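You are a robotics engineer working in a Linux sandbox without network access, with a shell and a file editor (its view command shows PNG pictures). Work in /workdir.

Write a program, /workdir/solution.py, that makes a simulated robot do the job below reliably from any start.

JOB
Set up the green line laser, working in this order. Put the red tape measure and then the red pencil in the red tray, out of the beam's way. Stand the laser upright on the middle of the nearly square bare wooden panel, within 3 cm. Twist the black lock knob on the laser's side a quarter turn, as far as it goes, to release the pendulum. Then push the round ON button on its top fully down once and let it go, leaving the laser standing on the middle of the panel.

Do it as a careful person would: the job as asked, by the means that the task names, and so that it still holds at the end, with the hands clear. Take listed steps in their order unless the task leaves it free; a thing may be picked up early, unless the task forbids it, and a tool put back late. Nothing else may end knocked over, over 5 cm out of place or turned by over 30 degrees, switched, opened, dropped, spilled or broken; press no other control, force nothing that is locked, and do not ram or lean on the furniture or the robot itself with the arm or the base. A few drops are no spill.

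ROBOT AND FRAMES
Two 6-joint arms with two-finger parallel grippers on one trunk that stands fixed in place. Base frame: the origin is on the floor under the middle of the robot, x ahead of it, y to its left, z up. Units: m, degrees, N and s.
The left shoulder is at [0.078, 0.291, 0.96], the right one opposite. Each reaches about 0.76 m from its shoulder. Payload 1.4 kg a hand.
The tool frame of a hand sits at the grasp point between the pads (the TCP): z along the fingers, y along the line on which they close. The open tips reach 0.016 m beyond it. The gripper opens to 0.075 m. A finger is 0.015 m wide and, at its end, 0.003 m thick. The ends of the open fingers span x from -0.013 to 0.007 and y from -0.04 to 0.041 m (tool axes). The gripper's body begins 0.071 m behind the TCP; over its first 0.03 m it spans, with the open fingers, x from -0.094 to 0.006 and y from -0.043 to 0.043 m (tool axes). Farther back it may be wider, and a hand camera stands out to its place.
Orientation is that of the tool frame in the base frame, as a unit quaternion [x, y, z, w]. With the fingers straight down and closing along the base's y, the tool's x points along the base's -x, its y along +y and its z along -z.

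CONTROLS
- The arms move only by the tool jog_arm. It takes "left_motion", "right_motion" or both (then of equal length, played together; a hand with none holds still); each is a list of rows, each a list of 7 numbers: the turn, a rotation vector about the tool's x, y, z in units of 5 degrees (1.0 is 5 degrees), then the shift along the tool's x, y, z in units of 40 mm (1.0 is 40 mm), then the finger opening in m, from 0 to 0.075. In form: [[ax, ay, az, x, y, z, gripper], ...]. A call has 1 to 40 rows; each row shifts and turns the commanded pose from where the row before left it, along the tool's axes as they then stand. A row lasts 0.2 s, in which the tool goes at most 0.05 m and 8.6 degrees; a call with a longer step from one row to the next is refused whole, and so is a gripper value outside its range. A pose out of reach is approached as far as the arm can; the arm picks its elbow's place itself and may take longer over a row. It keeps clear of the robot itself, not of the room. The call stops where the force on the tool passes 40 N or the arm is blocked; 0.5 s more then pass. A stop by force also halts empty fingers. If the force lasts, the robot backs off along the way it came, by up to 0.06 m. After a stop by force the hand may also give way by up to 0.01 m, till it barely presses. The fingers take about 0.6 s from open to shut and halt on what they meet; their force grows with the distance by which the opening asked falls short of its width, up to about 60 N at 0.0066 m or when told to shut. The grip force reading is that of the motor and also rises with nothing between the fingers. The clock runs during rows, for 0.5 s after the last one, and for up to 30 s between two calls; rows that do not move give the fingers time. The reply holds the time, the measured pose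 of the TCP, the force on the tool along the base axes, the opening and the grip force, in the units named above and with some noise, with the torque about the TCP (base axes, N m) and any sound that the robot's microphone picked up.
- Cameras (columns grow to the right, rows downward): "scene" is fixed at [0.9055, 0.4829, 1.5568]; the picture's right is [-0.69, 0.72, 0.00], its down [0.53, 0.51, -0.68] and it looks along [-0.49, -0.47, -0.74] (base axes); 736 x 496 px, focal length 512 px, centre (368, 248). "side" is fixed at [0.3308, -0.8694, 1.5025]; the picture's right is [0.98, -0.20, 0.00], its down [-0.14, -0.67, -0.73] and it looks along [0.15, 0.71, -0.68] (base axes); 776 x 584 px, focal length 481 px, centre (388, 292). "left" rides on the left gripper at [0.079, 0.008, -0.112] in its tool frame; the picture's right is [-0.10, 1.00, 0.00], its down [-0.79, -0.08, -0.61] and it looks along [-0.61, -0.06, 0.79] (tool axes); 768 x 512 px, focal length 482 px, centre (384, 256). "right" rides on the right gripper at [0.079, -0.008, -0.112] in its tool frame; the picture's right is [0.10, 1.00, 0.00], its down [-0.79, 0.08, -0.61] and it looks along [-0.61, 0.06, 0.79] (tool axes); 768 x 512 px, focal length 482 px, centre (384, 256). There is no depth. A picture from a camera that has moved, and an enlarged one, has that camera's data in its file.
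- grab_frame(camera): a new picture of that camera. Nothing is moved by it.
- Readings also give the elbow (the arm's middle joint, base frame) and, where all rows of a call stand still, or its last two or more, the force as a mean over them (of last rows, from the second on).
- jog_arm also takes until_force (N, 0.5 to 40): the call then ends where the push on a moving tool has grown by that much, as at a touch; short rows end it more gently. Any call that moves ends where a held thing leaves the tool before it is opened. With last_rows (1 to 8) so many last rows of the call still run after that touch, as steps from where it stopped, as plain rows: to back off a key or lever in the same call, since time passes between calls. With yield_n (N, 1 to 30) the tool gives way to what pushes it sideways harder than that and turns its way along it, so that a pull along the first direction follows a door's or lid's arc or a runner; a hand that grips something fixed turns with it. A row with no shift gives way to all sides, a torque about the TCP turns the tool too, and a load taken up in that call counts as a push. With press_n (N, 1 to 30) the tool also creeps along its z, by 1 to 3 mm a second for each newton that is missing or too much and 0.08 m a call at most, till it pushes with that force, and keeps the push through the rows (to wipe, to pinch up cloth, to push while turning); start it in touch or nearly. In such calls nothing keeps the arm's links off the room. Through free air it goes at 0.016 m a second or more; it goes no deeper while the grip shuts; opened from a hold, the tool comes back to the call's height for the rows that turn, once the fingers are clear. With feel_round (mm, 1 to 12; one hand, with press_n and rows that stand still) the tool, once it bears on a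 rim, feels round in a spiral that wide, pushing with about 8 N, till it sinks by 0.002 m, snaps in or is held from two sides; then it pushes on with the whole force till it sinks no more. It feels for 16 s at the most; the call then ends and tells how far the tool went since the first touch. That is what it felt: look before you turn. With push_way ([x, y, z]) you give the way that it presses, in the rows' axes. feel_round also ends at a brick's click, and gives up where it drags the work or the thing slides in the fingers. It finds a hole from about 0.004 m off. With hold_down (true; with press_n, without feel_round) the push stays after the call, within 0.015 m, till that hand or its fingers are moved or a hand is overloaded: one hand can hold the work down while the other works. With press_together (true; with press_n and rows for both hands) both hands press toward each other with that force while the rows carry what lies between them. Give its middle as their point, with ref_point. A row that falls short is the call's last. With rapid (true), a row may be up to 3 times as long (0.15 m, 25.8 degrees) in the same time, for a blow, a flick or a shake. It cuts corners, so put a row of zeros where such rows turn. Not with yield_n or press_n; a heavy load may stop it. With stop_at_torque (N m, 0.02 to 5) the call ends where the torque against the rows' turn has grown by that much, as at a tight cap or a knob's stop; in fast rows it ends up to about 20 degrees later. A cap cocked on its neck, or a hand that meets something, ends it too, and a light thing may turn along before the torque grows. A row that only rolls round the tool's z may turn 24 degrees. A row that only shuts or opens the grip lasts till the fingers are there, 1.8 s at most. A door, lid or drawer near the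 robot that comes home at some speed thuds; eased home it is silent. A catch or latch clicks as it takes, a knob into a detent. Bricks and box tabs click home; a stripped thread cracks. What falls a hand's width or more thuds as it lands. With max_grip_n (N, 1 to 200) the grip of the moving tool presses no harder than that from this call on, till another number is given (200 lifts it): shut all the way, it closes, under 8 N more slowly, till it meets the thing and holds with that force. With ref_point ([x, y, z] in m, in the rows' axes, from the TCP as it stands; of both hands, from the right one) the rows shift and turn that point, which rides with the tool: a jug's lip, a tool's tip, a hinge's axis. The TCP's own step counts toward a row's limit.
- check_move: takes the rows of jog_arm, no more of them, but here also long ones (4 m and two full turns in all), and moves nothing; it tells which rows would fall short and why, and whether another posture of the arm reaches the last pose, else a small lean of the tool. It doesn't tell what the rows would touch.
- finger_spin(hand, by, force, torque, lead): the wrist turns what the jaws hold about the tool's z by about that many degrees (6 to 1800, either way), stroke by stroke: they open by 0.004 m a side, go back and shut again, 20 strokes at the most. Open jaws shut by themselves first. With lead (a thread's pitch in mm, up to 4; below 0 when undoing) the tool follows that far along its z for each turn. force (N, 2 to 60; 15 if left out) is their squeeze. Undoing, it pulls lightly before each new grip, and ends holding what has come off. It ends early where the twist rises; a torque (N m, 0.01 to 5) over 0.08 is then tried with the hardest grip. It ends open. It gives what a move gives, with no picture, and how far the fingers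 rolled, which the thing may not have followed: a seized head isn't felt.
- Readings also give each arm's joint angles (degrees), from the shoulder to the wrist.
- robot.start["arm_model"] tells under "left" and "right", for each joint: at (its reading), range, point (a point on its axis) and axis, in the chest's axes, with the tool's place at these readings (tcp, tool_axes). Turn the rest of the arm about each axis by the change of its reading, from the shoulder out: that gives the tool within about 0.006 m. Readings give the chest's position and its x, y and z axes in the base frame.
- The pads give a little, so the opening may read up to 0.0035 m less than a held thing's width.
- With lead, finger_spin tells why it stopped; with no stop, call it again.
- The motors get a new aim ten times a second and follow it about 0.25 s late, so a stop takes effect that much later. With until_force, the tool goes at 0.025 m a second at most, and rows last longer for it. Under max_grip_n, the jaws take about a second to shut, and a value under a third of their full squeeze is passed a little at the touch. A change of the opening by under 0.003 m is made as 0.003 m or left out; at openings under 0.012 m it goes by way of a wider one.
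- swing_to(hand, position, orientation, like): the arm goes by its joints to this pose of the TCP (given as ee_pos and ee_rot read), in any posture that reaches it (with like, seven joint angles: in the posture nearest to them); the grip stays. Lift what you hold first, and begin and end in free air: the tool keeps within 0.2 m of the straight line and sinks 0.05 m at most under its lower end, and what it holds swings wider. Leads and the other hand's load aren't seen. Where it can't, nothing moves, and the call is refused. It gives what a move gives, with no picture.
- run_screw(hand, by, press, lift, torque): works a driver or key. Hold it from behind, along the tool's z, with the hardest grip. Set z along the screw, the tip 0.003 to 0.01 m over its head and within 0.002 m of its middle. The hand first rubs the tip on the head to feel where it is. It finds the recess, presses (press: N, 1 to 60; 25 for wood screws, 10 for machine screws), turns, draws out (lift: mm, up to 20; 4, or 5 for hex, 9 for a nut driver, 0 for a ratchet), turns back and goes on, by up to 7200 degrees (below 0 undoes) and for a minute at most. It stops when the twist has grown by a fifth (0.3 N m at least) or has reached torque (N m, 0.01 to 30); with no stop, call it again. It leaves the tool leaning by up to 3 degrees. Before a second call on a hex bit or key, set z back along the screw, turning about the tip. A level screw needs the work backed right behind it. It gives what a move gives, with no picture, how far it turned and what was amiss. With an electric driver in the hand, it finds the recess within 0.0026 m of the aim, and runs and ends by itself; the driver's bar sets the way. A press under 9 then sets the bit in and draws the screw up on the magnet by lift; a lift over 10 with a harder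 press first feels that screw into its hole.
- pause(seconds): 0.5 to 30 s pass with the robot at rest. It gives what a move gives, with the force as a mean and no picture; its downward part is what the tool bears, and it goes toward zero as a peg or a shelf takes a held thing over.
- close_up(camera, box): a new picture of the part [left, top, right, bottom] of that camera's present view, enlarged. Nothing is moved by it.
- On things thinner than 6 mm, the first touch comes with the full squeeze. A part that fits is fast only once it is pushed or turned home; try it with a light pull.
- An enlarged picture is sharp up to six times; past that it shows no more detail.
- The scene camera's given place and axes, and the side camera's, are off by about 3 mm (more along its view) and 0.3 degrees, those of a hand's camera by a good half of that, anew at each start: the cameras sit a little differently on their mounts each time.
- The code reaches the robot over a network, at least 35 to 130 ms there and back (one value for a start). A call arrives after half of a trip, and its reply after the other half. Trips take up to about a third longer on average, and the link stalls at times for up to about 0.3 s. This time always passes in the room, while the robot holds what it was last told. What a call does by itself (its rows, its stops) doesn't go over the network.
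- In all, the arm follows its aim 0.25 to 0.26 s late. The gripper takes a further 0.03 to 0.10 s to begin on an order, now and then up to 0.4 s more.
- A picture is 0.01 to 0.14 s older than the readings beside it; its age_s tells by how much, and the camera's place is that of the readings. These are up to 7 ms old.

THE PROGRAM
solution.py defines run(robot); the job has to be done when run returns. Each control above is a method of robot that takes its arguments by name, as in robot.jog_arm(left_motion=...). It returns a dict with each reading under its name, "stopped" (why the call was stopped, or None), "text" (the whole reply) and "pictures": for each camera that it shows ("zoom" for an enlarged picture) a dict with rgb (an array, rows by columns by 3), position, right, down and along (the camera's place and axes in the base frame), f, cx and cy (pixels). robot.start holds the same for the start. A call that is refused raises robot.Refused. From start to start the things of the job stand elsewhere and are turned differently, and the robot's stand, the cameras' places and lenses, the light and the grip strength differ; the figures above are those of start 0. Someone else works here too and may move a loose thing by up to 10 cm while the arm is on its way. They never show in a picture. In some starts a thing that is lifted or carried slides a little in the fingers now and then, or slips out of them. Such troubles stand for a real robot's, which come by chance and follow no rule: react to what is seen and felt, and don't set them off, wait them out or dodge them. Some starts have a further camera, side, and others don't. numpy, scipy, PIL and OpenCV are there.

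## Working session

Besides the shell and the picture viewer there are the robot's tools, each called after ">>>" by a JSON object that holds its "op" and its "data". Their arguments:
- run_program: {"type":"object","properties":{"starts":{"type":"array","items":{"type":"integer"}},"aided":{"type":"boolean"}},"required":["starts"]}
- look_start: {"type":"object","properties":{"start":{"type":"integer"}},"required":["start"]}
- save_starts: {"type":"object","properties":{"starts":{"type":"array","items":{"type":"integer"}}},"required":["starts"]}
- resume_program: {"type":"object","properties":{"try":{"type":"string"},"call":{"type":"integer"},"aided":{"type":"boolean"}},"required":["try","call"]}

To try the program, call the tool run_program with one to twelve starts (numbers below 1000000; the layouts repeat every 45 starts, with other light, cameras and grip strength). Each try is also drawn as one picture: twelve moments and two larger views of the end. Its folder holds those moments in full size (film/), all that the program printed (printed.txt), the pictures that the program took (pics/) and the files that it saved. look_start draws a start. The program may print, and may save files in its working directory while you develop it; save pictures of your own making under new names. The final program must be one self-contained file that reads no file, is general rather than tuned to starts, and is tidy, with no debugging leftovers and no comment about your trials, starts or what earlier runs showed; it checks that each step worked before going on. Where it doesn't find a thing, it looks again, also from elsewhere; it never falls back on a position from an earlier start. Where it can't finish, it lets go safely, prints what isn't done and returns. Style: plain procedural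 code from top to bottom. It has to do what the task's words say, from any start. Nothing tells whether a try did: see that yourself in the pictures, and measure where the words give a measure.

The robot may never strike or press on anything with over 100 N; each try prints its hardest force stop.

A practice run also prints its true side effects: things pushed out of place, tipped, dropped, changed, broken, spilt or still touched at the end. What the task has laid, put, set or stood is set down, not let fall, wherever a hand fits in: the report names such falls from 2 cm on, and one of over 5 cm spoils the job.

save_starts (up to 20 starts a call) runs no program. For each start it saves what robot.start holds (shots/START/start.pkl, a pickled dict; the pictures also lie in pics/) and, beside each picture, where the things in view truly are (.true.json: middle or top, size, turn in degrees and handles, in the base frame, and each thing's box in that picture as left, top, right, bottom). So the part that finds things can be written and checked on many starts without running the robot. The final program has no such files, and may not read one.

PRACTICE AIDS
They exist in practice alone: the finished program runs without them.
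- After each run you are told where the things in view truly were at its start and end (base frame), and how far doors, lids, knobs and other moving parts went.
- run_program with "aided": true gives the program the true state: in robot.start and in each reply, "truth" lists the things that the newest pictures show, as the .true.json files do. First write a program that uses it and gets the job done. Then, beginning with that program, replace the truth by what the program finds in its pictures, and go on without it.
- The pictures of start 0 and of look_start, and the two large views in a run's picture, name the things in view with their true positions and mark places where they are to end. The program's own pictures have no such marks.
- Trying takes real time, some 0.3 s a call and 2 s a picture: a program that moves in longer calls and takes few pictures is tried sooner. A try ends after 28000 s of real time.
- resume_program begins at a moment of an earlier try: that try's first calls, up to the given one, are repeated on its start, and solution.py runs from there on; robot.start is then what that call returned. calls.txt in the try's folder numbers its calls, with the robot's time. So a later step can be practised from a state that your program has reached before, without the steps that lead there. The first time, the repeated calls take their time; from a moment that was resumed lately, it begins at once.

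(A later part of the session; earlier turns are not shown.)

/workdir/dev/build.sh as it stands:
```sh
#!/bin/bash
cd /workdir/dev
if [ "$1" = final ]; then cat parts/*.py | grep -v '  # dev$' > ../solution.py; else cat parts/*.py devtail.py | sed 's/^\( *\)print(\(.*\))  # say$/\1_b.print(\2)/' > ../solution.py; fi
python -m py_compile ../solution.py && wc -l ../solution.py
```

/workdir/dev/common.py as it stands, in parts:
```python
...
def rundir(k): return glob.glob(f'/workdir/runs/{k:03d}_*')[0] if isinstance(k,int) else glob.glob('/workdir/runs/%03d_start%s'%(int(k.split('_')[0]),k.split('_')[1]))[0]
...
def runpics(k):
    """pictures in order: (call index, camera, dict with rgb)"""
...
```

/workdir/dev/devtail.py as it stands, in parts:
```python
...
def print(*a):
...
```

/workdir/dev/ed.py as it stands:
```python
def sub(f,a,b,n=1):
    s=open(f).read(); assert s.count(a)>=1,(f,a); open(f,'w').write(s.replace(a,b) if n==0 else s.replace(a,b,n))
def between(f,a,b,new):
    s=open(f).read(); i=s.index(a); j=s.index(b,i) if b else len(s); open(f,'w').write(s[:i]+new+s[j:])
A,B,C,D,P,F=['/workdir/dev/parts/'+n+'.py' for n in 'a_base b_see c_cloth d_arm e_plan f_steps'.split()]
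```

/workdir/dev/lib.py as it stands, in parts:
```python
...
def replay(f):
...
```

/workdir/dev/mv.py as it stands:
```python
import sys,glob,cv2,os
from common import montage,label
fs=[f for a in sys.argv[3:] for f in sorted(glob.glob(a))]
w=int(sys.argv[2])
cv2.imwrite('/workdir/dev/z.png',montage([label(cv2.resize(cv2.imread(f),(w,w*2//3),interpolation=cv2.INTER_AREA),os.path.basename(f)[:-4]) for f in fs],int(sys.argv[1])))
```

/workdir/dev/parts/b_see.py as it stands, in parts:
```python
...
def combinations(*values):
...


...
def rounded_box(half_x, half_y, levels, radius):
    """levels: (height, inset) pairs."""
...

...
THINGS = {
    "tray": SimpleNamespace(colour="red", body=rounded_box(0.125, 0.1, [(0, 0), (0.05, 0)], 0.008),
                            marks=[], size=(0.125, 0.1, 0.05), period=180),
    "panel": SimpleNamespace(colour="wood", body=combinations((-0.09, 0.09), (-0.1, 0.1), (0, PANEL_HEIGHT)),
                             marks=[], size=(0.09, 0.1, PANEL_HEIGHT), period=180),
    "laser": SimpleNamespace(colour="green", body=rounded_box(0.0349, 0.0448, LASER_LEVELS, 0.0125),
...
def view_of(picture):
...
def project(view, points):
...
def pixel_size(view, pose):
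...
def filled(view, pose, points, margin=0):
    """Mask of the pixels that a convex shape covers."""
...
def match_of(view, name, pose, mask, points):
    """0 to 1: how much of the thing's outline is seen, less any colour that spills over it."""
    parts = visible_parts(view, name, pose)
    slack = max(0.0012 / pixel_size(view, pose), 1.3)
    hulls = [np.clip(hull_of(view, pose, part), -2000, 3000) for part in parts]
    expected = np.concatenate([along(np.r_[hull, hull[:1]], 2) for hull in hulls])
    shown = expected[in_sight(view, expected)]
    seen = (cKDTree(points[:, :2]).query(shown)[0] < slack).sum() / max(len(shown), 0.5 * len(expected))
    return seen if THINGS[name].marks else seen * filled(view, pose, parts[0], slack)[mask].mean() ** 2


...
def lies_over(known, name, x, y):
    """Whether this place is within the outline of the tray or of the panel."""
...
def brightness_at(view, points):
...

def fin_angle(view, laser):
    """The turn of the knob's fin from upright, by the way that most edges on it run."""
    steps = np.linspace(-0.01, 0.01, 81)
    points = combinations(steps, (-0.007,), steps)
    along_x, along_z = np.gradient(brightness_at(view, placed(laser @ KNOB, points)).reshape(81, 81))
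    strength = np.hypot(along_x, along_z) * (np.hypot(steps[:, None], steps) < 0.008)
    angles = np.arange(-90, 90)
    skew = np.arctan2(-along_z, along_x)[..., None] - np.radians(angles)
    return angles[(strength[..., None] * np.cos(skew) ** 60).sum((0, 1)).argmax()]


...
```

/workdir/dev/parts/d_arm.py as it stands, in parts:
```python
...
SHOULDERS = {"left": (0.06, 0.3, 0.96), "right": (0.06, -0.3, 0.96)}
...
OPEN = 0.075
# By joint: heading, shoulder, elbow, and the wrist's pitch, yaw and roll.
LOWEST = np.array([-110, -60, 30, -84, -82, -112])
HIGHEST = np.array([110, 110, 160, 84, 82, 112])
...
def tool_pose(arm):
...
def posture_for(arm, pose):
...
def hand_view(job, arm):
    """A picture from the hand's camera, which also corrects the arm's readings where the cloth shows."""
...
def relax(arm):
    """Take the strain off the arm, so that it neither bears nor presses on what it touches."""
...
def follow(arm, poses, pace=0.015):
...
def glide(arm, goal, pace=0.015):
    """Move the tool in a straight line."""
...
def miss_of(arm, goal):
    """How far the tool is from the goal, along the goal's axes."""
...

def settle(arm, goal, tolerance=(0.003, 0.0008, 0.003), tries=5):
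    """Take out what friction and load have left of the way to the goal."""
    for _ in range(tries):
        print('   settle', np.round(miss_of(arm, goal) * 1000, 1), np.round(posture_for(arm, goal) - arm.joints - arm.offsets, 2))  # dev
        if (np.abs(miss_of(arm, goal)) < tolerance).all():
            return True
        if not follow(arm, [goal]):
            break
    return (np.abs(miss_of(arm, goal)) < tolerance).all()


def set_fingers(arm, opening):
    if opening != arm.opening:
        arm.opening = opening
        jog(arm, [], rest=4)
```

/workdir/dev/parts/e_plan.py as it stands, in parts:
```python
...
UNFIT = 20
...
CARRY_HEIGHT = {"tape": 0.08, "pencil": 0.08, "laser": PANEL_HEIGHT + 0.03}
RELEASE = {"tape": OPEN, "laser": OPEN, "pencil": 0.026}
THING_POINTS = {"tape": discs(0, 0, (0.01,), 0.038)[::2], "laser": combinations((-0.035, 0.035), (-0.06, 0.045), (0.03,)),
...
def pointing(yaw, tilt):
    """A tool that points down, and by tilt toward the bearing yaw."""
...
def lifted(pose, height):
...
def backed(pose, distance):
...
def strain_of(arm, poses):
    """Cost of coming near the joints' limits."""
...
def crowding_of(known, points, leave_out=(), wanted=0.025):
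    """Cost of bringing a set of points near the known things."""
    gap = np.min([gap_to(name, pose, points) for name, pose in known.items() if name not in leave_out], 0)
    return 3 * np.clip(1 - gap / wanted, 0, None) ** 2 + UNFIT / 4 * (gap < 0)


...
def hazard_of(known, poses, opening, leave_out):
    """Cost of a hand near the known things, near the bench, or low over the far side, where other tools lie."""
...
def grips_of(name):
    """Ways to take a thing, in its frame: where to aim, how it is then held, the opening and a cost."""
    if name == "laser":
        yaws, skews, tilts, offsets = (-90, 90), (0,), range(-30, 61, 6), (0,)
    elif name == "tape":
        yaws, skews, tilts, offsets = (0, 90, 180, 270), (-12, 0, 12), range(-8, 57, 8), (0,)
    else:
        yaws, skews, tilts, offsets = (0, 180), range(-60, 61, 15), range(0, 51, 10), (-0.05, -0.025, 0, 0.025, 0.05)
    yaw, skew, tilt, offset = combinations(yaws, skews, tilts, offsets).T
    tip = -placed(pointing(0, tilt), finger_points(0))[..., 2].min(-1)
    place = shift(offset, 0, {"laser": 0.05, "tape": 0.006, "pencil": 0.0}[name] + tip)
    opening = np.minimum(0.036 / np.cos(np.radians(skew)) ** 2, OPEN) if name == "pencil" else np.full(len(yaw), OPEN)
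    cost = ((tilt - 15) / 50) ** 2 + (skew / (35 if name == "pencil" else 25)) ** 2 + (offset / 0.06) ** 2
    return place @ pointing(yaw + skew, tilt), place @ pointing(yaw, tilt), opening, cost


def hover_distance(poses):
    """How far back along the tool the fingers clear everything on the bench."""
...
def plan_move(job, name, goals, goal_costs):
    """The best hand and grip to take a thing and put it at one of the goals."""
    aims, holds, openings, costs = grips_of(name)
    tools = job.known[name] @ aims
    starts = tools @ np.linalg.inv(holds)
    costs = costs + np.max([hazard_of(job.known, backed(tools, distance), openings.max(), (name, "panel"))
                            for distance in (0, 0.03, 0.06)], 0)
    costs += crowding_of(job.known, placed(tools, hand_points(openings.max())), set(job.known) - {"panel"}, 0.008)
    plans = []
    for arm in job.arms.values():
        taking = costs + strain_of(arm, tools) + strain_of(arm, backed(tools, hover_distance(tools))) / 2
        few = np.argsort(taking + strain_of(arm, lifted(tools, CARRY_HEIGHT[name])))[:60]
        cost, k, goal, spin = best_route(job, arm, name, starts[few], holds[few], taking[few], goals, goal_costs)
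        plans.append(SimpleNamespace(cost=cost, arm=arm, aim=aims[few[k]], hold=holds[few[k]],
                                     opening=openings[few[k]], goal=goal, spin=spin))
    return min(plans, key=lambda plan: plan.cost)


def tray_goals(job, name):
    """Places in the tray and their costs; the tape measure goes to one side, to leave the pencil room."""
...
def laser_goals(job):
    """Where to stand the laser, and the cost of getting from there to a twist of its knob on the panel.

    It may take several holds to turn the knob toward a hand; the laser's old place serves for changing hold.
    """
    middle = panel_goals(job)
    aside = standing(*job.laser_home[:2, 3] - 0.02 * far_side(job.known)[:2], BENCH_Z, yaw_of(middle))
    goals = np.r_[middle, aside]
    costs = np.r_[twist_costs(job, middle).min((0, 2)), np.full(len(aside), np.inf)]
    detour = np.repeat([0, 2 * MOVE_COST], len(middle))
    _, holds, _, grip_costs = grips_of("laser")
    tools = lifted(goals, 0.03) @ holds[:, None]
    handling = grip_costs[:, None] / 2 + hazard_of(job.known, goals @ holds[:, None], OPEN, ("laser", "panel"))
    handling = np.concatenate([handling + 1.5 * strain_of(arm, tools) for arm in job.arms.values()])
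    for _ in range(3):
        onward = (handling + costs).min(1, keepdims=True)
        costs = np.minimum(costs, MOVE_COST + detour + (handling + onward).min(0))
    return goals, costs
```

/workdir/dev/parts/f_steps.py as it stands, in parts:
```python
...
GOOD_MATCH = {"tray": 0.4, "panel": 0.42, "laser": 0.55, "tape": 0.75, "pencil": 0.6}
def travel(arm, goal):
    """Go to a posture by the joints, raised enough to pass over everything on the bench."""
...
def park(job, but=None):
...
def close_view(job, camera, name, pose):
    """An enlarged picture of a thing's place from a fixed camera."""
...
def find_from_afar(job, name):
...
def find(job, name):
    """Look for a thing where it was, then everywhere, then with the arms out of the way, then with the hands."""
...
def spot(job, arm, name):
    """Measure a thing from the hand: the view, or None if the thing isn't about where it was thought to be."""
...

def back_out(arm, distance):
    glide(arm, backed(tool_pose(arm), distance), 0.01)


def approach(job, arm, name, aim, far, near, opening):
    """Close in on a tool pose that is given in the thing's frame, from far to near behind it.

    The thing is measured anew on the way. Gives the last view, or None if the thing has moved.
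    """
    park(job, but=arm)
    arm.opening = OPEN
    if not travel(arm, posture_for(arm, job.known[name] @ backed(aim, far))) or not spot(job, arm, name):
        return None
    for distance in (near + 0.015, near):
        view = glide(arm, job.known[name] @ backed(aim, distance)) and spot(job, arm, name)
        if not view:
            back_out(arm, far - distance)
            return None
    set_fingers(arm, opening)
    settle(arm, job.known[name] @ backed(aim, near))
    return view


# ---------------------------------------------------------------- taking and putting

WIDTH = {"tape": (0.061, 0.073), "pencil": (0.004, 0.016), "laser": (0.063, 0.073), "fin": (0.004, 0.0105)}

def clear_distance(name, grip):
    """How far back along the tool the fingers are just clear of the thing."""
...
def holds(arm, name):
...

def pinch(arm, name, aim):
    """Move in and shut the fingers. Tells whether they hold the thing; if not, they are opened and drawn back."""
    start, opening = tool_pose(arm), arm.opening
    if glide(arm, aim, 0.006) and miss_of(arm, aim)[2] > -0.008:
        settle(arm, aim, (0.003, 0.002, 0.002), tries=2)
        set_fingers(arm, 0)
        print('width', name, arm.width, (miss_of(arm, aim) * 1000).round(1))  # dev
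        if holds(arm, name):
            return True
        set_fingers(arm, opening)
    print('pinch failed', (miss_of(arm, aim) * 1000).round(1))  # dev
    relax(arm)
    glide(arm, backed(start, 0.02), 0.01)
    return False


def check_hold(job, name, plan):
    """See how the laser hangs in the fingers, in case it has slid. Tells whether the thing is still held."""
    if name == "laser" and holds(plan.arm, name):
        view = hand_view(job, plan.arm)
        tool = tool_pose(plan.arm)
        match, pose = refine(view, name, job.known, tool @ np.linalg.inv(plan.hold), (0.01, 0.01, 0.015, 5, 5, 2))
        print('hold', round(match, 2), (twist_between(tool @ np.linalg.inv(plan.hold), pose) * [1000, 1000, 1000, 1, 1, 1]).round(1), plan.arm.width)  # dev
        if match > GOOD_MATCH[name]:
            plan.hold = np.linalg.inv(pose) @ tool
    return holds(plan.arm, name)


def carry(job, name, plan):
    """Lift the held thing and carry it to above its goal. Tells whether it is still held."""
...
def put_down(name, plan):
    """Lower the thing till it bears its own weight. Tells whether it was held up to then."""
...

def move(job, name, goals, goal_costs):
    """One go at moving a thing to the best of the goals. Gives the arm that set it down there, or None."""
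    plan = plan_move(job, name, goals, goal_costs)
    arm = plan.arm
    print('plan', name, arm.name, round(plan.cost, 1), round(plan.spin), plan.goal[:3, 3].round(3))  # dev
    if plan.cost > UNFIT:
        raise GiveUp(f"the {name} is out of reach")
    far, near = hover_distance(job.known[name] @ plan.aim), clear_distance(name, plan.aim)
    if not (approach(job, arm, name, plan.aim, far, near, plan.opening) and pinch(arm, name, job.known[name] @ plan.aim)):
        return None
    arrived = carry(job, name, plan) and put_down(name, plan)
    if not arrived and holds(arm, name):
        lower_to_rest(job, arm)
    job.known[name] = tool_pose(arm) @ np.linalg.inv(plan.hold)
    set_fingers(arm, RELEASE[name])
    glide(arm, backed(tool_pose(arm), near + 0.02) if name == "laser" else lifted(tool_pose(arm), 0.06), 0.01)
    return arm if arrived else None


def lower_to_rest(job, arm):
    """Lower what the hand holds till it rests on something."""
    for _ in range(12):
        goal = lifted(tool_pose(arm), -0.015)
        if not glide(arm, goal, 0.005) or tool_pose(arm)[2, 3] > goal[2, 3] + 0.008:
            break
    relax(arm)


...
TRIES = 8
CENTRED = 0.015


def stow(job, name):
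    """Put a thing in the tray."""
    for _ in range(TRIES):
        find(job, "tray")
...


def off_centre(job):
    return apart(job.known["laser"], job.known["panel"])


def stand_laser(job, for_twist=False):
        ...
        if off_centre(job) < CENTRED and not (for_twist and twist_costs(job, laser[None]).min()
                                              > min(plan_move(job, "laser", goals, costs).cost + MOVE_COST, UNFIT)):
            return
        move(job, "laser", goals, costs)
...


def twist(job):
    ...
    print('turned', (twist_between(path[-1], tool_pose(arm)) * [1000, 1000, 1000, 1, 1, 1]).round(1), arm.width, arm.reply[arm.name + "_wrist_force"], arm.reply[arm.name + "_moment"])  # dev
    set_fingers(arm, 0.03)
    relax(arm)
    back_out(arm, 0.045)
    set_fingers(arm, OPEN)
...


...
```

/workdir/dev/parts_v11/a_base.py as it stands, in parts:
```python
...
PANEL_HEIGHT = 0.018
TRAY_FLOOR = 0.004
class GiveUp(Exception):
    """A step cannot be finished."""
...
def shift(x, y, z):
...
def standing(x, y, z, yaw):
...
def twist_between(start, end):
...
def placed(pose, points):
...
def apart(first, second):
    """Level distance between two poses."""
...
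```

```bash
cd /workdir/dev && export OMP_NUM_THREADS=1 && python - <<'E'
from ed import *
sub(B,'rounded_box(0.125, 0.1, [(0, 0), (0.05, 0)], 0.008)','rounded_box(0.125, 0.1, [(0, 0), (0.0465, 0)], 0.0085)')
sub(B,'combinations((-0.09, 0.09), (-0.1, 0.1), (0, PANEL_HEIGHT))','combinations((-0.0894, 0.0894), (-0.0994, 0.0994), (0, 0.0165))')
sub(B,'slack = max(0.0012 / pixel_size(view, pose), 1.3)','slack = max(max(0.0012, 0.018 * THINGS[name].size[1]) / pixel_size(view, pose), 1.3)')
sub(B,'''    return seen if THINGS[name].marks else seen * filled(view, pose, parts[0], slack)[mask].mean() ** 2
''','''    covered = filled(view, pose, parts[0], slack) & mask
    labels = cv2.connectedComponents(mask.astype(np.uint8))[1]
    touched = np.isin(labels, np.unique(labels[covered]))
    return seen if THINGS[name].marks else seen * (covered.sum() / max(touched.sum(), 1)) ** 2
''')
sub(B,'def fin_angle','''def ridge_in_tray(view, tray):
    """How clearly a ridge like the pencil shows on the tray's floor, where its colour doesn't set it off."""
    floor, rim = (filled(view, tray, rounded_box(0.116, 0.091, [(z, 0)], 0.01)) for z in (TRAY_FLOOR, 0.05))
    usable = ndimage.binary_erosion(floor & rim & view.clear & (view.hsv[..., 1] > 0.3), iterations=2)
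    steps = np.arange(-0.13, 0.13, 0.001)
    points = placed(tray, combinations(steps, steps, (TRAY_FLOOR + 0.007,)))
    patch = np.log(brightness_at(view, points) + 0.03).reshape(len(steps), -1)
    usable = ndimage.map_coordinates(usable, project(view, points).T[::-1], order=0).reshape(patch.shape)
    scores = []
    for angle in np.arange(0, 180, 1.5):
        warp = cv2.getRotationMatrix2D((len(steps) / 2,) * 2, angle, 1)
        turned, valid = (cv2.warpAffine(np.float32(layer), warp, patch.shape) for layer in (patch, usable))
        slopes = cv2.blur(np.clip(np.gradient(turned, axis=1), -0.04, 0.04) * (valid > 0.99), (1, 80)) / 0.04
        rise, fall = (ndimage.maximum_filter1d(sign * slopes, 5) for sign in (1, -1))
        scores.append(np.minimum(rise[:, :-11], fall[:, 11:]).max())
    return max(scores)


def fin_angle''')
sub(P,'range(-60, 61, 15), range(0, 51, 10), (-0.05','(-15, 0, 15), range(0, 51, 10), (-0.05')
sub(P,'''    opening = np.minimum(0.036 / np.cos(np.radians(skew)) ** 2, OPEN) if name == "pencil" else np.full(len(yaw), OPEN)
    cost = ((tilt - 15) / 50) ** 2 + (skew / (35 if name == "pencil" else 25)) ** 2 + (offset / 0.06) ** 2
    return place @ pointing(yaw + skew, tilt), place @ pointing(yaw, tilt), opening, cost
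''','''    cost = ((tilt - 15) / 50) ** 2 + (skew / 25) ** 2 + (offset / 0.06) ** 2
    return place @ pointing(yaw + skew, tilt), place @ pointing(yaw, tilt), cost
''')
sub(P,'where to aim, how it is then held, the opening and a cost.','where to aim, how it is then held, and a cost.')
sub(P,'aims, holds, openings, costs = grips_of','aims, holds, costs = grips_of')
sub(P,'_, holds, _, grip_costs','_, holds, grip_costs')
sub(P,'openings.max()','OPENING[name]',0)
sub(P,'RELEASE = {"tape": OPEN, "laser": OPEN, "pencil": 0.026}','OPENING = {"tape": OPEN, "laser": OPEN, "pencil": 0.034}')
sub(P,'RELEASE[name]','OPENING[name]',0)
sub(F,'RELEASE[name]','OPENING[name]',0)
sub(F,'plan.opening','OPENING[name]',0)
sub(P,'''hold=holds[few[k]],
                                     opening=openings[few[k]], goal=goal, spin=spin))''','''hold=holds[few[k]], goal=goal, spin=spin))''')
sub(P,'return 3 * np.clip(1 - gap / wanted, 0, None) ** 2 + UNFIT / 4 * (gap < 0)','return 3 * np.clip(1 - gap / wanted, 0, None) ** 2 + UNFIT / 4 * (gap < 0) * (1 - gap / 0.002)')
sub(P,'LOWEST','LOWEST')
sub(D,'LOWEST = np.array([-110, -60, 30,','LOWEST = np.array([-110, -60, 33,')
between(D,'def settle','def set_fingers','''def settle(arm, goal, tolerance=(0.003, 0.0008, 0.003), tries=5):
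    """Take out what friction and load have left of the way to the goal, but don't push against an obstacle.

    Tells whether the tool has come near the goal.
    """
    for _ in range(tries):
        miss = miss_of(arm, goal)
        print('   settle', np.round(miss * 1000, 1), np.round(posture_for(arm, goal) - arm.joints - arm.offsets, 2))  # dev
        if (np.abs(miss) < tolerance).all():
            break
        if not follow(arm, [goal]) or np.linalg.norm(miss_of(arm, goal)) > max(0.7 * np.linalg.norm(miss), 0.008):
            return False
    return True


''')
s=open('tplan.py').read()
E
python tplan.py 0 23 > o1.txt & python tplan.py 23 45 > o2.txt; wait; cat o1.txt o2.txt | awk -F'|' '{print $1 $3}' | sort -k3 -n -r | head -14 | paste - -; cat o1.txt o2.txt | awk -F'|' '{print $1 $2 $4}' | grep -E ' [lr] ?([4-9]|[1-9][0-9])\.'
python - <<'E'
from lib import *
for k,idx in (('12_94',(2,62,63,64,91,92)),('12_119',(2,69,70,71,96,97)),('12_104',(63,64,65,86)),('12_93',(2,41))):
    L,ps=runpics(k); tray=replay(glob.glob(rundir(k)+'/r002*')[0])[1]['out'][1]
    for i,c,p in ps:
        if i in idx:
            f=glob.glob(rundir(k)+'/r%03d*'%i)
            v=replay(f[0])[0] if f else view_of(dict(p,rgb=cv2.imread(p['file'])[...,::-1]))
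            t=time.time(); print(k,i,c,round(ridge_in_tray(v,tray),2),'%.1fs'%(time.time()-t))
E
```

```text
37  r 5.1 t 40 s -13 k-15 o 50 	27  r 2.1 t 10 s   0 k  0 o-25 
 4  r 2.0 t 20 s -61 k-15 o 50 	41  r 1.6 t 30 s -55 k  0 o 25 
35  r 1.6 t 30 s -12 k  0 o  0 	33  r 1.5 t 30 s -20 k 15 o-25 
10  r 1.5 t 30 s -36 k  0 o 25 	 6  r 1.4 t 20 s  10 k 15 o 25 
 3  r 1.4 t 30 s -46 k-15 o 25 	22  r 1.1 t 30 s  37 k  0 o 25 
20  r 1.1 t 20 s  32 k  0 o-25 	 9  r 1.1 t 20 s-136 k  0 o-25 
42  r 1.0 t 30 s  26 k  0 o-25 	40  r 1.0 t 30 s -95 k  0 o-25 
29  r 0.9 t 32 s  28  l 5.4 t 18 s -82 HOME l 0.7 t 30 s-105 TW l0.0 g54 yaw-112 1s
31  r 1.3 t 32 s  45  l 4.1 t 42 s-166 r 0.9 t 42 s -52 TW r0.3 g54 yaw-60 1s
35  r 0.7 t 32 s -20  l 4.5 t 54 s -79 r 1.2 t 54 s -67 TW r0.2 g54 yaw-67 1s
12_94 2 zoom 0.14 0.2s
12_94 62 right 0.25 0.2s
12_94 63 zoom 0.34 0.2s
12_94 64 zoom 0.33 0.2s
12_94 91 right 1.0 0.2s
12_94 92 zoom 0.88 0.2s
12_119 2 zoom 0.13 0.2s
12_119 69 right 0.27 0.2s
12_119 70 zoom 0.25 0.2s
12_119 71 zoom 0.25 0.2s
12_119 96 right 1.0 0.2s
12_119 97 zoom 1.0 0.2s
12_104 63 right 0.24 0.2s
12_104 64 zoom 0.21 0.2s
12_104 65 zoom 0.21 0.2s
12_104 86 zoom 0.18 0.2s
12_93 2 zoom 0.29 0.2s
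12_93 41 zoom 0.25 0.2s
```

```bash
cd /workdir/dev && cat o1.txt o2.txt | grep -E '[lr][1-9][0-9]+\.' ; python - <<'E'
from ed import *
between(F,'def approach','# ---------------------------------------------------------------- taking','''def approach(job, arm, name, aim, far, near, opening):
    """Close in on a tool pose that is given in the thing's frame, from far to near behind it.

    The thing is measured anew on the way. Gives the last view, or None if the thing has moved.
    """
    park(job, but=arm)
    arm.opening = OPEN
    if not travel(arm, posture_for(arm, job.known[name] @ backed(aim, far))) or not spot(job, arm, name):
        return None
    for distance in (near + 0.015, near):
        view = glide(arm, job.known[name] @ backed(aim, distance)) and spot(job, arm, name)
        if not view:
            break
    else:
        set_fingers(arm, opening)
        if settle(arm, job.known[name] @ backed(aim, near)):
            return view
    back_out(arm, 0.04)
    return None


''')
between(F,'def back_out','def approach','''def back_out(arm, distance):
    relax(arm)
    glide(arm, backed(tool_pose(arm), distance), 0.01)


''')
between(F,'def pinch','def check_hold','''def pinch(arm, name, aim):
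    """Move in and shut the fingers. Tells whether they hold the thing; if not, they are opened and drawn back."""
    start, opening = tool_pose(arm), arm.opening
    if glide(arm, aim, 0.006) and miss_of(arm, aim)[2] > -0.008 and settle(arm, aim, (0.003, 0.002, 0.002), tries=2):
        set_fingers(arm, 0)
        print('width', name, arm.width, (miss_of(arm, aim) * 1000).round(1))  # dev
        if holds(arm, name):
            return True
        set_fingers(arm, opening)
    print('pinch failed', (miss_of(arm, aim) * 1000).round(1))  # dev
    back_out(arm, 0.02 - miss_of(arm, start)[2] * -1)
    return False


''')
sub(F,'0.02 - miss_of(arm, start)[2] * -1','miss_of(arm, start)[2] + 0.02')
sub(F,'        if match > GOOD_MATCH[name]:\n            plan.hold','        if match > 0.7 * GOOD_MATCH[name]:\n            plan.hold')
between(F,'def move(','def lower_to_rest','''def move(job, name, plan):
    """One go at carrying out a plan to move a thing. Tells whether the thing was lifted."""
    arm = plan.arm
    print('plan', name, arm.name, round(plan.cost, 1), round(plan.spin), plan.goal[:3, 3].round(3))  # dev
    if plan.cost > UNFIT:
        raise GiveUp(f"the {name} is out of reach")
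    far, near = hover_distance(job.known[name] @ plan.aim), clear_distance(name, plan.aim)
    if not approach(job, arm, name, plan.aim, far, near, OPENING[name]):
        return False
    if not pinch(arm, name, job.known[name] @ plan.aim):
        return False
    if not (carry(job, name, plan) and put_down(name, plan)) and holds(arm, name):
        lower_to_rest(job, arm)
    job.known[name] = tool_pose(arm) @ np.linalg.inv(plan.hold)
    set_fingers(arm, OPENING[name])
    glide(arm, backed(tool_pose(arm), near + 0.02) if name == "laser" else lifted(tool_pose(arm), 0.06), 0.01)
    return True


def rake_pencil(job, arm):
    """Pull the nearer end of the pencil toward the arm with the shut fingertips, so that it comes within easy reach."""
    pencil = job.known["pencil"]
    shoulder = placed(np.linalg.inv(pencil), [SHOULDERS[arm.name]])[0]
    behind = np.sign(shoulder) * (0.045, -0.022, 0)
    bearing, tilt = combinations((-20, 0, 20), range(10, 51, 5)).T
    frames = standing(*behind, np.degrees(np.arctan2(*(behind - shoulder)[1::-1])) + bearing)
    aims = frames @ shift([[0], [-RAKE_STROKE]], 0, 0.0005) @ pointing(0, tilt) @ shift(-0.006, 0, -0.015)
    costs = (strain_of(arm, pencil @ aims) + hazard_of(job.known, pencil @ aims, 0, ("pencil",))).sum(0)
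    costs += (bearing / 20) ** 2 + (tilt / 40) ** 2
    start, end = aims[:, costs.argmin()]
    print('rake', costs.min().round(1), bearing[costs.argmin()], tilt[costs.argmin()])  # dev
    if costs.min() > UNFIT:
        raise GiveUp("the pencil is out of reach")
    if approach(job, arm, "pencil", start, hover_distance(pencil @ start), 0.025, 0):
        pencil = job.known["pencil"]
        if glide(arm, pencil @ start, 0.006) and settle(arm, pencil @ start, (0.003,) * 3, tries=1):
            glide(arm, pencil @ end, 0.008)
        print('raked', (twist_between(pencil @ end, tool_pose(arm)) * 1000)[:3].round(1), arm.reply[arm.name + "_wrist_force"])  # dev
        glide(arm, lifted(tool_pose(arm), 0.07), 0.01)


''')
sub(F,'WIDTH = {','RAKE_STROKE = 0.1\nWIDTH = {')
between(F,'def stow','def off_centre','''def lies_in_tray(job, arm, name):
    """Whether a thing that has just left the hand is in the tray."""
    tray = job.known["tray"]
    if name == "tape":
        find(job, name)
        return lies_over(job.known, "tray", *job.known[name][:2, 3])
    if apart(job.known[name], tray) > 0.18:
        return False
    set_fingers(arm, OPEN)
    print('ridge', ridge_in_tray(hand_view(job, arm), tray))  # dev
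    if ridge_in_tray(hand_view(job, arm), tray) > CLEAR_RIDGE:
        return True
    park(job)
    views = [hand_view(job, arm)] + [close_view(job, camera, "tray", tray) for camera in job.cameras]
    return any(ridge_in_tray(view, tray) > CLEAR_RIDGE for view in views) or not find_from_afar(job, name)


def stow(job, name):
    """Put a thing in the tray."""
    rakes = 2 if name == "pencil" else 0
    for _ in range(TRIES):
        find(job, "tray")
        find(job, name)
        plan = plan_move(job, name, *tray_goals(job, name))
        if plan.cost > AWKWARD and rakes:
            rakes -= 1
            rake_pencil(job, min(job.arms.values(), key=lambda arm: apart(shift(*SHOULDERS[arm.name]), job.known[name])))
        elif move(job, name, plan) and lies_in_tray(job, plan.arm, name):
            return
    raise GiveUp(f"the {name} could not be put in the tray")


''')
sub(F,'CENTRED = 0.015\n','CENTRED = 0.015\nAWKWARD = 3.5\nCLEAR_RIDGE = 0.6\n')
sub(F,'        move(job, "laser", goals, costs)\n','        move(job, "laser", plan_move(job, "laser", goals, costs))\n')
sub(F,'''    set_fingers(arm, 0.03)
    relax(arm)
''','''    set_fingers(arm, 0.03)
''')
E
./build.sh; cat > dv.sh <<'E'
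#!/bin/bash
# dv.sh run_start from to
grep -v 'located\|mount\|settle\| miss' /workdir/runs/$(printf %03d ${1%_*})_start${1#*_}/dev.txt | cut -c1-170 | awk -F'[][]' -v a=${2:-0} -v b=${3:-9999} '$2>=a && $2<=b || !/^\[/'
E
chmod +x dv.sh
```

```text
14 | r 0.8 t 24 s -24 | r54.9 t 50 s -45 k-15 o 25 | l 0.3 t 30 s -51 TW l0.1 g54 yaw-120 1s
36 | r 0.4 t 32 s -25 | r23.1 t 50 s  -3 k 15 o 50 | l 3.8 t 36 s-153 r 1.1 t 54 s -60 TW r0.2 g60 yaw-60 1s
1348 ../solution.py
```

>>> {"op": "run_program", "data": {"starts": [93,104,126,127]}}

```text
start 93: the program ran to its end; ended at 314 s after 219 calls; force stops 0; side effects: none; picture: runs/013_start93/film.png
truly, at the start (base frame, m): tape measure middle [0.444, -0.167, 0.737], turned 66.0 degrees; coffee pod tray middle [0.524, -0.485, 0.745], turned -107.0 degrees; carpenter's pencil middle [0.579, -0.18, 0.724], turned -90.0 degrees; line laser middle [0.456, 0.372, 0.77], turned 62.0 degrees; bare wood panel middle [0.533, 0.075, 0.729], turned -10.0 degrees; laser pendulum lock middle [0.504, 0.346, 0.778], turned to 0.0 degrees (shut 0.0, open 90.0); line laser power button middle [0.443, 0.379, 0.822], slid to -0.0 (shut 0.0, open 0.004)
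truly, at the end (base frame, m): tape measure middle [0.507, -0.432, 0.741], turned 89.0 degrees; coffee pod tray middle [0.524, -0.485, 0.745], turned -107.0 degrees; carpenter's pencil middle [0.511, -0.509, 0.728], turned -152.0 degrees; line laser middle [0.534, 0.077, 0.788], turned -68.0 degrees; bare wood panel middle [0.534, 0.075, 0.729], turned -10.0 degrees; laser pendulum lock middle [0.483, 0.057, 0.796], turned to 90.0 degrees (shut 0.0, open 90.0); line laser power button middle [0.548, 0.082, 0.84], slid to -0.0 (shut 0.0, open 0.004)
truly, parts that move: laser pendulum lock turns from 0 (shut) to 90 (open) degrees: 0 at the start, 0 to 90 on the way, 90 at the end; line laser power button slides from 0 (shut) to 4 (open) mm: -0 at the start, -0 to 4 on the way, -0 at the end; cordless orbital sander switch turns from 0 (shut) to 50 (open) degrees: -0 at the start, -0 to -0 on the way, -0 at the end; cordless orbital sander dust fan turns from 0 (shut) to 360 (open) degrees: 0 at the start, 0 to 0 on the way, 0 at the end; drywall screw slides from 0 (shut) to 21 (open) mm: 0 at the start, 0 to 21 on the way, 0 at the end; battery pack test button slides from 0 (shut) to 4 (open) mm: -0 at the start, -0 to -0 on the way, -0 at the end; battery pack release latch turns from 0 (shut) to 14 (open) degrees: -0 at the start, -0 to -0 on the way, -0 at the end; cordless drill driver trigger slides from 0 (shut) to 8 (open) mm: -0 at the start, -0 to -0 on the way, -0 at the end

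start 104: the program ran to its end; ended at 321 s after 245 calls; force stops 0; side effects: none; picture: runs/013_start104/film.png
truly, at the start (base frame, m): tape measure middle [0.557, -0.311, 0.737], turned -150.0 degrees; coffee pod tray middle [0.569, -0.5, 0.745], turned 171.0 degrees; carpenter's pencil middle [0.687, -0.142, 0.724], turned 81.0 degrees; line laser middle [0.574, 0.239, 0.77], turned -69.0 degrees; bare wood panel middle [0.531, 0.019, 0.729], turned -173.0 degrees; laser pendulum lock middle [0.523, 0.219, 0.778], turned to 0.0 degrees (shut 0.0, open 90.0); line laser power button middle [0.588, 0.244, 0.822], slid to -0.0 (shut 0.0, open 0.004)
truly, at the end (base frame, m): tape measure middle [0.51, -0.467, 0.741], turned -174.0 degrees; coffee pod tray middle [0.569, -0.5, 0.745], turned 171.0 degrees; carpenter's pencil middle [0.574, -0.539, 0.728], turned 6.0 degrees; line laser middle [0.531, 0.018, 0.788], turned -121.0 degrees; bare wood panel middle [0.531, 0.019, 0.729], turned -173.0 degrees; laser pendulum lock middle [0.485, 0.046, 0.796], turned to 90.0 degrees (shut 0.0, open 90.0); line laser power button middle [0.544, 0.01, 0.84], slid to -0.0 (shut 0.0, open 0.004)
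truly, parts that move: laser pendulum lock turns from 0 (shut) to 90 (open) degrees: 0 at the start, 0 to 90 on the way, 90 at the end; line laser power button slides from 0 (shut) to 4 (open) mm: -0 at the start, -0 to 4 on the way, -0 at the end; cordless orbital sander switch turns from 0 (shut) to 50 (open) degrees: -0 at the start, -0 to -0 on the way, -0 at the end; cordless orbital sander dust fan turns from 0 (shut) to 360 (open) degrees: 0 at the start, 0 to 0 on the way, 0 at the end; drywall screw slides from 0 (shut) to 21 (open) mm: 0 at the start, 0 to 21 on the way, 0 at the end; battery pack test button slides from 0 (shut) to 4 (open) mm: -0 at the start, -0 to -0 on the way, -0 at the end; battery pack release latch turns from 0 (shut) to 14 (open) degrees: -0 at the start, -0 to -0 on the way, -0 at the end; cordless drill driver trigger slides from 0 (shut) to 8 (open) mm: -0 at the start, -0 to -0 on the way, -0 at the end

start 126: the program ran to its end; ended at 315 s after 223 calls; force stops 0; side effects: none; picture: runs/013_start126/film.png
truly, at the start (base frame, m): tape measure middle [0.444, -0.217, 0.737], turned 25.0 degrees; coffee pod tray middle [0.541, -0.434, 0.745], turned -75.0 degrees; carpenter's pencil middle [0.605, -0.168, 0.724], turned -72.0 degrees; line laser middle [0.433, 0.36, 0.77], turned 153.0 degrees; bare wood panel middle [0.531, 0.052, 0.729], turned -7.0 degrees; laser pendulum lock middle [0.458, 0.408, 0.778], turned to 0.0 degrees (shut 0.0, open 90.0); line laser power button middle [0.426, 0.346, 0.822], slid to -0.0 (shut 0.0, open 0.004); cordless orbital sander switch middle [0.69, 0.21, 0.786], turned to -0.0 degrees (shut 0.0, open 50.0)
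truly, at the end (base frame, m): tape measure middle [0.523, -0.484, 0.741], turned 3.0 degrees; coffee pod tray middle [0.54, -0.435, 0.745], turned -75.0 degrees; carpenter's pencil middle [0.577, -0.434, 0.728], turned -75.0 degrees; line laser middle [0.534, 0.053, 0.788], turned -62.0 degrees; bare wood panel middle [0.531, 0.052, 0.729], turned -7.0 degrees; laser pendulum lock middle [0.486, 0.027, 0.796], turned to 90.0 degrees (shut 0.0, open 90.0); line laser power button middle [0.547, 0.06, 0.84], slid to -0.0 (shut 0.0, open 0.004)
truly, parts that move: laser pendulum lock turns from 0 (shut) to 90 (open) degrees: 0 at the start, 0 to 90 on the way, 90 at the end; line laser power button slides from 0 (shut) to 4 (open) mm: -0 at the start, -0 to 4 on the way, -0 at the end; cordless orbital sander switch turns from 0 (shut) to 50 (open) degrees: -0 at the start, -0 to -0 on the way, -0 at the end; cordless orbital sander dust fan turns from 0 (shut) to 360 (open) degrees: 0 at the start, 0 to 0 on the way, 0 at the end; drywall screw slides from 0 (shut) to 21 (open) mm: 0 at the start, 0 to 21 on the way, 0 at the end; battery pack test button slides from 0 (shut) to 4 (open) mm: -0 at the start, -0 to -0 on the way, -0 at the end; battery pack release latch turns from 0 (shut) to 14 (open) degrees: -0 at the start, -0 to -0 on the way, -0 at the end; cordless drill driver trigger slides from 0 (shut) to 8 (open) mm: -0 at the start, -0 to -0 on the way, -0 at the end

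start 127: the program ran to its end; ended at 252 s after 185 calls; force stops 0; side effects: none; picture: runs/013_start127/film.png
truly, at the start (base frame, m): tape measure middle [0.517, -0.134, 0.737], turned 41.0 degrees; coffee pod tray middle [0.548, -0.436, 0.745], turned -92.0 degrees; carpenter's pencil middle [0.618, -0.192, 0.724], turned 86.0 degrees; line laser middle [0.654, 0.264, 0.77], turned -55.0 degrees; bare wood panel middle [0.519, 0.075, 0.729], turned -83.0 degrees; laser pendulum lock middle [0.61, 0.233, 0.778], turned to 0.0 degrees (shut 0.0, open 90.0); line laser power button middle [0.666, 0.272, 0.822], slid to -0.0 (shut 0.0, open 0.004)
truly, at the end (base frame, m): tape measure middle [0.52, -0.472, 0.741], turned -1.0 degrees; coffee pod tray middle [0.548, -0.436, 0.745], turned -92.0 degrees; carpenter's pencil middle [0.575, -0.42, 0.728], turned -63.0 degrees; line laser middle [0.518, 0.075, 0.788], turned -60.0 degrees; bare wood panel middle [0.519, 0.075, 0.729], turned -83.0 degrees; laser pendulum lock middle [0.471, 0.048, 0.796], turned to 90.0 degrees (shut 0.0, open 90.0); line laser power button middle [0.531, 0.082, 0.84], slid to -0.0 (shut 0.0, open 0.004)
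truly, parts that move: laser pendulum lock turns from 0 (shut) to 90 (open) degrees: 0 at the start, 0 to 90 on the way, 90 at the end; line laser power button slides from 0 (shut) to 4 (open) mm: -0 at the start, -0 to 4 on the way, -0 at the end; cordless orbital sander switch turns from 0 (shut) to 50 (open) degrees: -0 at the start, -0 to -0 on the way, -0 at the end; cordless orbital sander dust fan turns from 0 (shut) to 360 (open) degrees: 0 at the start, 0 to 0 on the way, 0 at the end; drywall screw slides from 0 (shut) to 21 (open) mm: 0 at the start, 0 to 0 on the way, 0 at the end; battery pack test button slides from 0 (shut) to 4 (open) mm: -0 at the start, -0 to -0 on the way, -0 at the end; battery pack release latch turns from 0 (shut) to 14 (open) degrees: -0 at the start, -0 to -0 on the way, -0 at the end; cordless drill driver trigger slides from 0 (shut) to 8 (open) mm: -0 at the start, -0 to -0 on the way, -0 at the end
```

```bash
cd /workdir/dev && cat > an.py <<'E'
import sys,glob,re,numpy as np
G={"tray": 0.55, "panel": 0.55, "laser": 0.62, "tape": 0.85, "pencil": 0.75}
def nums(s): return np.array([float(x) for x in re.findall(r'-?\d+\.?\d*(?:e-?\d+)?',s)])
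for d in sorted(sum([glob.glob('/workdir/runs/%03d_*'%int(k)) if k.isdigit() else glob.glob('/workdir/runs/%03d_start%s'%(int(k.split('_')[0]),k.split('_')[1])) for k in sys.argv[1:]],[])):
    print('==',d[14:]); brief=[]
    for l in open(d+'/dev.txt'):
        l=l.rstrip(); w=l.split(); k=w[1] if len(w)>1 else ''; v=nums(l[l.rfind('[',0,l.find(']',6)+1):l.find(']',6)]) if l.count('[')>1 else None; show=False
        if not l.startswith('['): show=True
        elif k=='confirm': show=float(w[4])<G[w[2]] or np.linalg.norm(v[:2])>12 and w[2]!='pencil' or np.linalg.norm(v[:2])>20
        elif k=='miss': show=int(w[0][1:-1])>41 and (np.linalg.norm(v[:3])>5 or np.abs(v[3:]).max()>1.2)
        elif k=='hold': show=np.linalg.norm(v[:3])>4 or float(w[2])<.5
        elif k=='down': show=np.linalg.norm(v[:3])>8
        elif k=='width': show=np.linalg.norm(v[:3])>4 or float(w[3])<.004
        elif k=='plan': brief.append(w[2][:2]+w[3][0]+w[4])
        elif k in('twist','press'): brief.append(k[:2]+w[2][0]+'%.1f'%float(w[-1]))
        elif k=='fin': brief.append(w[2])
        elif k=='ridge': brief.append('r%.2f'%float(w[2]))
        elif k=='lamp': brief.append('L%.1f'%(float(w[2])/float(w[3])))
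        elif k=='off': brief.append('c%.0f'%(float(w[3])*1000))
        elif k=='pushed': brief.append('p%s/%.1f'%(w[2][0],v[2]))
        elif k=='turned': show=np.linalg.norm(v[:3])>7 or np.abs(v[3:]).max()>2.5
        elif k in('located','mount','settle','carried','relaxed'): pass
        elif k=='HEARD': show=w[2:]!=['click']
        else: show=True
        if show: print('  ',re.sub(r' +',' ',l)[:150])
    print('  ',*brief)
E
python an.py 13
```

```text
== 013_start104
   [64] rake 1.5 0 40
   [76] raked [3.3 0.9 3. ] [8.1, 1.0, -2.8]
   [79] confirm pencil f2752 0.01 [-19.3 -12.9 0. 15.2] [ 0.6724 -0.1657 0.72 ] 95.7
   tar0.8 per2.0 per2.0 per2.0 per2.0 r1.00 c223 lal0.4 c1 twl0.2 -45 45 c1 prl1.3 c0 prl1.3 pT/-2.9 p1/-4.3 L4.6 c1
== 013_start126
   [53] width tape 0.0673 [-4.3 -0.8 -0.4]
   [64] rake 0.7 0 30
   [79] raked [5.6 1.6 2.9] [3.7, 1.6, -1.6]
   [82] confirm pencil f2874 0.0 [ 0. 0. 0. -0.] [ 0.5993 -0.1583 0.72 ] 107.3
   [127] hold 0.89 [ 0.4 -0. -4.8 1.4 -0.9 -0.7] 0.0699
   [132] miss [-10.6 3.5 0.7 -0.4 -3.8 0.7]
   [132] hold 0.51 [ 1.2 -2.9 -6.4 -2.4 -0.3 0.9] 0.0699
   tar0.4 per0.8 r1.00 c323 lal3.6 c8 lar1.1 c5 twr0.2 -45 45 c5 prl1.1 pT/-3.3 p1/-3.8 L5.3 c5
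== 013_start127
   [61] confirm tape f2616 0.63 [ 2.4 1.9 -1. 4.8] [ 0.5152 -0.4705 0.724 ] 2.4
   [63] confirm tape f2616 0.63 [-0.5 -0. -0.3 3.3] [ 0.5152 -0.4705 0.724 ] 2.3
   [64] confirm tape f2616 0.01 [ 1.5 0.5 0. -2. ] [ 0.6254 -0.2239 0.72 ] -2.3
   [66] confirm tape f2916 0.78 [-0.2 -0.8 -0.3 7.9] [ 0.5204 -0.4758 0.724 ] 1.5
   [68] rake 0.6 0 30
   [81] raked [ 6.5 -0.3 3. ] [5.0, 1.1, -2.5]
   [84] confirm pencil f2616 0.99 [-51.4 7. 0. -26.8] [ 0.565 -0.1933 0.72 ] 59.2
   [131] hold 0.89 [ 2.4 0.8 -4.9 0.9 -2. -0.3] 0.0698
   tar0.5 per1.4 r1.00 c229 lal0.5 c1 twr0.1 -45 45 c2 prl0.7 pT/-3.3 p1/-3.8 L4.9 c2
== 013_start93
   [48] confirm tape f482 0.0 [0. 0. 0. 0.] [ 0.4386 -0.1691 0.72 ] 67.0
   [52] confirm tape f2936 0.0 [0. 0. 0. 0.] [ 0.4386 -0.1691 0.72 ] 67.0
   [96] width pencil 0.0108 [-3.5 -4.9 -1.1]
   [126] hold 0.89 [-7.8 1.7 -4.7 1.8 5.5 -1.3] 0.0699
   [189] miss [ 9.7 2.9 -3.9 -1.1 -0.2 -0.7]
   tar0.4 tar0.4 per1.4 r1.00 c305 lal3.3 c1 lar1.3 c1 twr0.1 -45 45 c2 prl1.1 pT/-1.0 p1/-1.3 L4.1 c2
```

```bash
cd /workdir/dev && ./dv.sh 13_104 79 150; ./dv.sh 13_93 183 215; python mv.py 3 480 '../runs/013_start127/v061*' '../runs/013_start127/v066*' '../runs/013_start93/v126*' '../runs/013_start126/v132*' '../runs/013_start93/v189*'  '../runs/013_start93/v195*'
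```

```text
[79] confirm pencil f2752 0.01 [-19.3 -12.9   0.   15.2] [ 0.6724 -0.1657  0.72  ] 95.7
[81] confirm pencil f2768 0.99 [ 0.2 -1.4  0.1 -0.4] [ 0.6369 -0.1508  0.72  ] 58.0
[81] plan pencil right 2.0 -37 [ 0.567 -0.545  0.724]
[84] confirm pencil f482 0.99 [ 1.1  0.9  0.  -0.2] [ 0.6381 -0.1499  0.72  ] 57.8
[87] confirm pencil f482 1.0 [-0.7  1.3  0.   0.2] [ 0.6373 -0.1487  0.72  ] 58.0
[90] confirm pencil f482 1.0 [ 0.4  0.1  0.  -0. ] [ 0.6377 -0.1486  0.72  ] 58.0
[95] confirm tray f1024 1.0 [-0.  0.  0.  0.] [ 0.5736 -0.5018  0.72  ] -9.0
[96] confirm pencil f2768 0.99 [-0.7 -2.2  0.   0. ] [ 0.637  -0.1508  0.72  ] 58.0
[96] plan pencil right 2.0 -37 [ 0.567 -0.545  0.724]
[99] confirm pencil f482 1.0 [ 0.3  0.6  0.  -0.1] [ 0.6373 -0.1502  0.72  ] 58.0
[102] confirm pencil f482 1.0 [-0.2  0.4  0.   0.1] [ 0.6371 -0.1498  0.72  ] 58.0
[105] confirm pencil f482 1.0 [ 0.8  1.   0.  -0.1] [ 0.6379 -0.1488  0.72  ] 58.0
[111] confirm tray f1024 1.0 [ 0. -0.  0. -0.] [ 0.5736 -0.5018  0.72  ] -9.0
[112] confirm pencil f2768 0.99 [-1.  -2.   0.   0.1] [ 0.637  -0.1508  0.72  ] 58.0
[112] plan pencil right 2.0 -37 [ 0.567 -0.545  0.724]
[115] confirm pencil f482 1.0 [ 0.5  1.2  0.  -0.1] [ 0.6375 -0.1496  0.72  ] 57.9
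[118] confirm pencil f482 1.0 [0.1 0.3 0.  0.1] [ 0.6376 -0.1494  0.72  ] 58.0
[121] confirm pencil f482 1.0 [ 0.2  0.4  0.  -0.1] [ 0.6378 -0.1489  0.72  ] 58.0
[126] confirm tray f1024 1.0 [-0.1  0.   0.   0. ] [ 0.5736 -0.5018  0.72  ] -9.0
[127] confirm pencil f2768 0.99 [-0.9 -1.9  0.   0.1] [ 0.6369 -0.1508  0.72  ] 58.0
[127] plan pencil right 2.0 -37 [ 0.567 -0.545  0.724]
[130] confirm pencil f482 1.0 [ 0.5  0.4  0.  -0.1] [ 0.6374 -0.1504  0.72  ] 57.9
[133] confirm pencil f482 1.0 [-0.1  0.9  0.   0.1] [ 0.6373 -0.1495  0.72  ] 58.1
[136] confirm pencil f482 1.0 [ 0.4  0.2  0.  -0.1] [ 0.6377 -0.1494  0.72  ] 58.0
[139] width pencil 0.0107 [ 0.7 -0.  -0.7]
[141] carried 0.0107 [-0.1  2.   0.7]
[143] down [ 2.7 -0.3  1.1 -0.3 -0.5  0.1] [-2.3, 0.4, 3.6] 0.0107
[144] relaxed [ 2.5 -0.1  1.5 -0.2 -0.3  0. ] [-2.8, 2.0, 1.5]
[149] ridge 1.0
[183] turned [ 1.1 -3.   1.5 -0.5 -0.7  0.1] 0.0076 [-1.8, -2.2, 5.0] [-0.43, 0.01, -0.16]
[189] confirm laser f482 0.91 [10.7  2.3 -4.7 -1.7] [0.5374 0.0785 0.733 ] -68.6
[189] fin 45
[191] confirm panel f2464 0.86 [ 0.5  0.5  0.  -0. ] [0.5272 0.0758 0.72  ] -9.3
[192] confirm laser f2916 0.98 [-9.1 -1.7  5.2  0.8] [0.5284 0.0767 0.7382] -67.8
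[192] off centre 0.0015
[192] press left 45 25 1.080407465033165
[195] confirm laser f482 0.94 [ 0.3 -0.3 -1.   0. ] [0.5287 0.0765 0.7372] -67.8
[198] confirm laser f482 0.92 [-0.2  0.8  0.3  0.1] [0.5285 0.0773 0.7375] -67.7
[201] confirm laser f482 0.76 [ 0.8 -1.3 -1.4  0.3] [0.5293 0.076  0.7361] -67.4
[210]   HEARD click
[210] pushed True [ 1.2 -0.6 -1.   0.1 -0.6  0.1] [-1.5, 1.1, 3.0]
[211] pushed 1 [ 1.3 -0.2 -1.3  0.  -0.8  0.1] [5.1, -1.9, 6.3]
```

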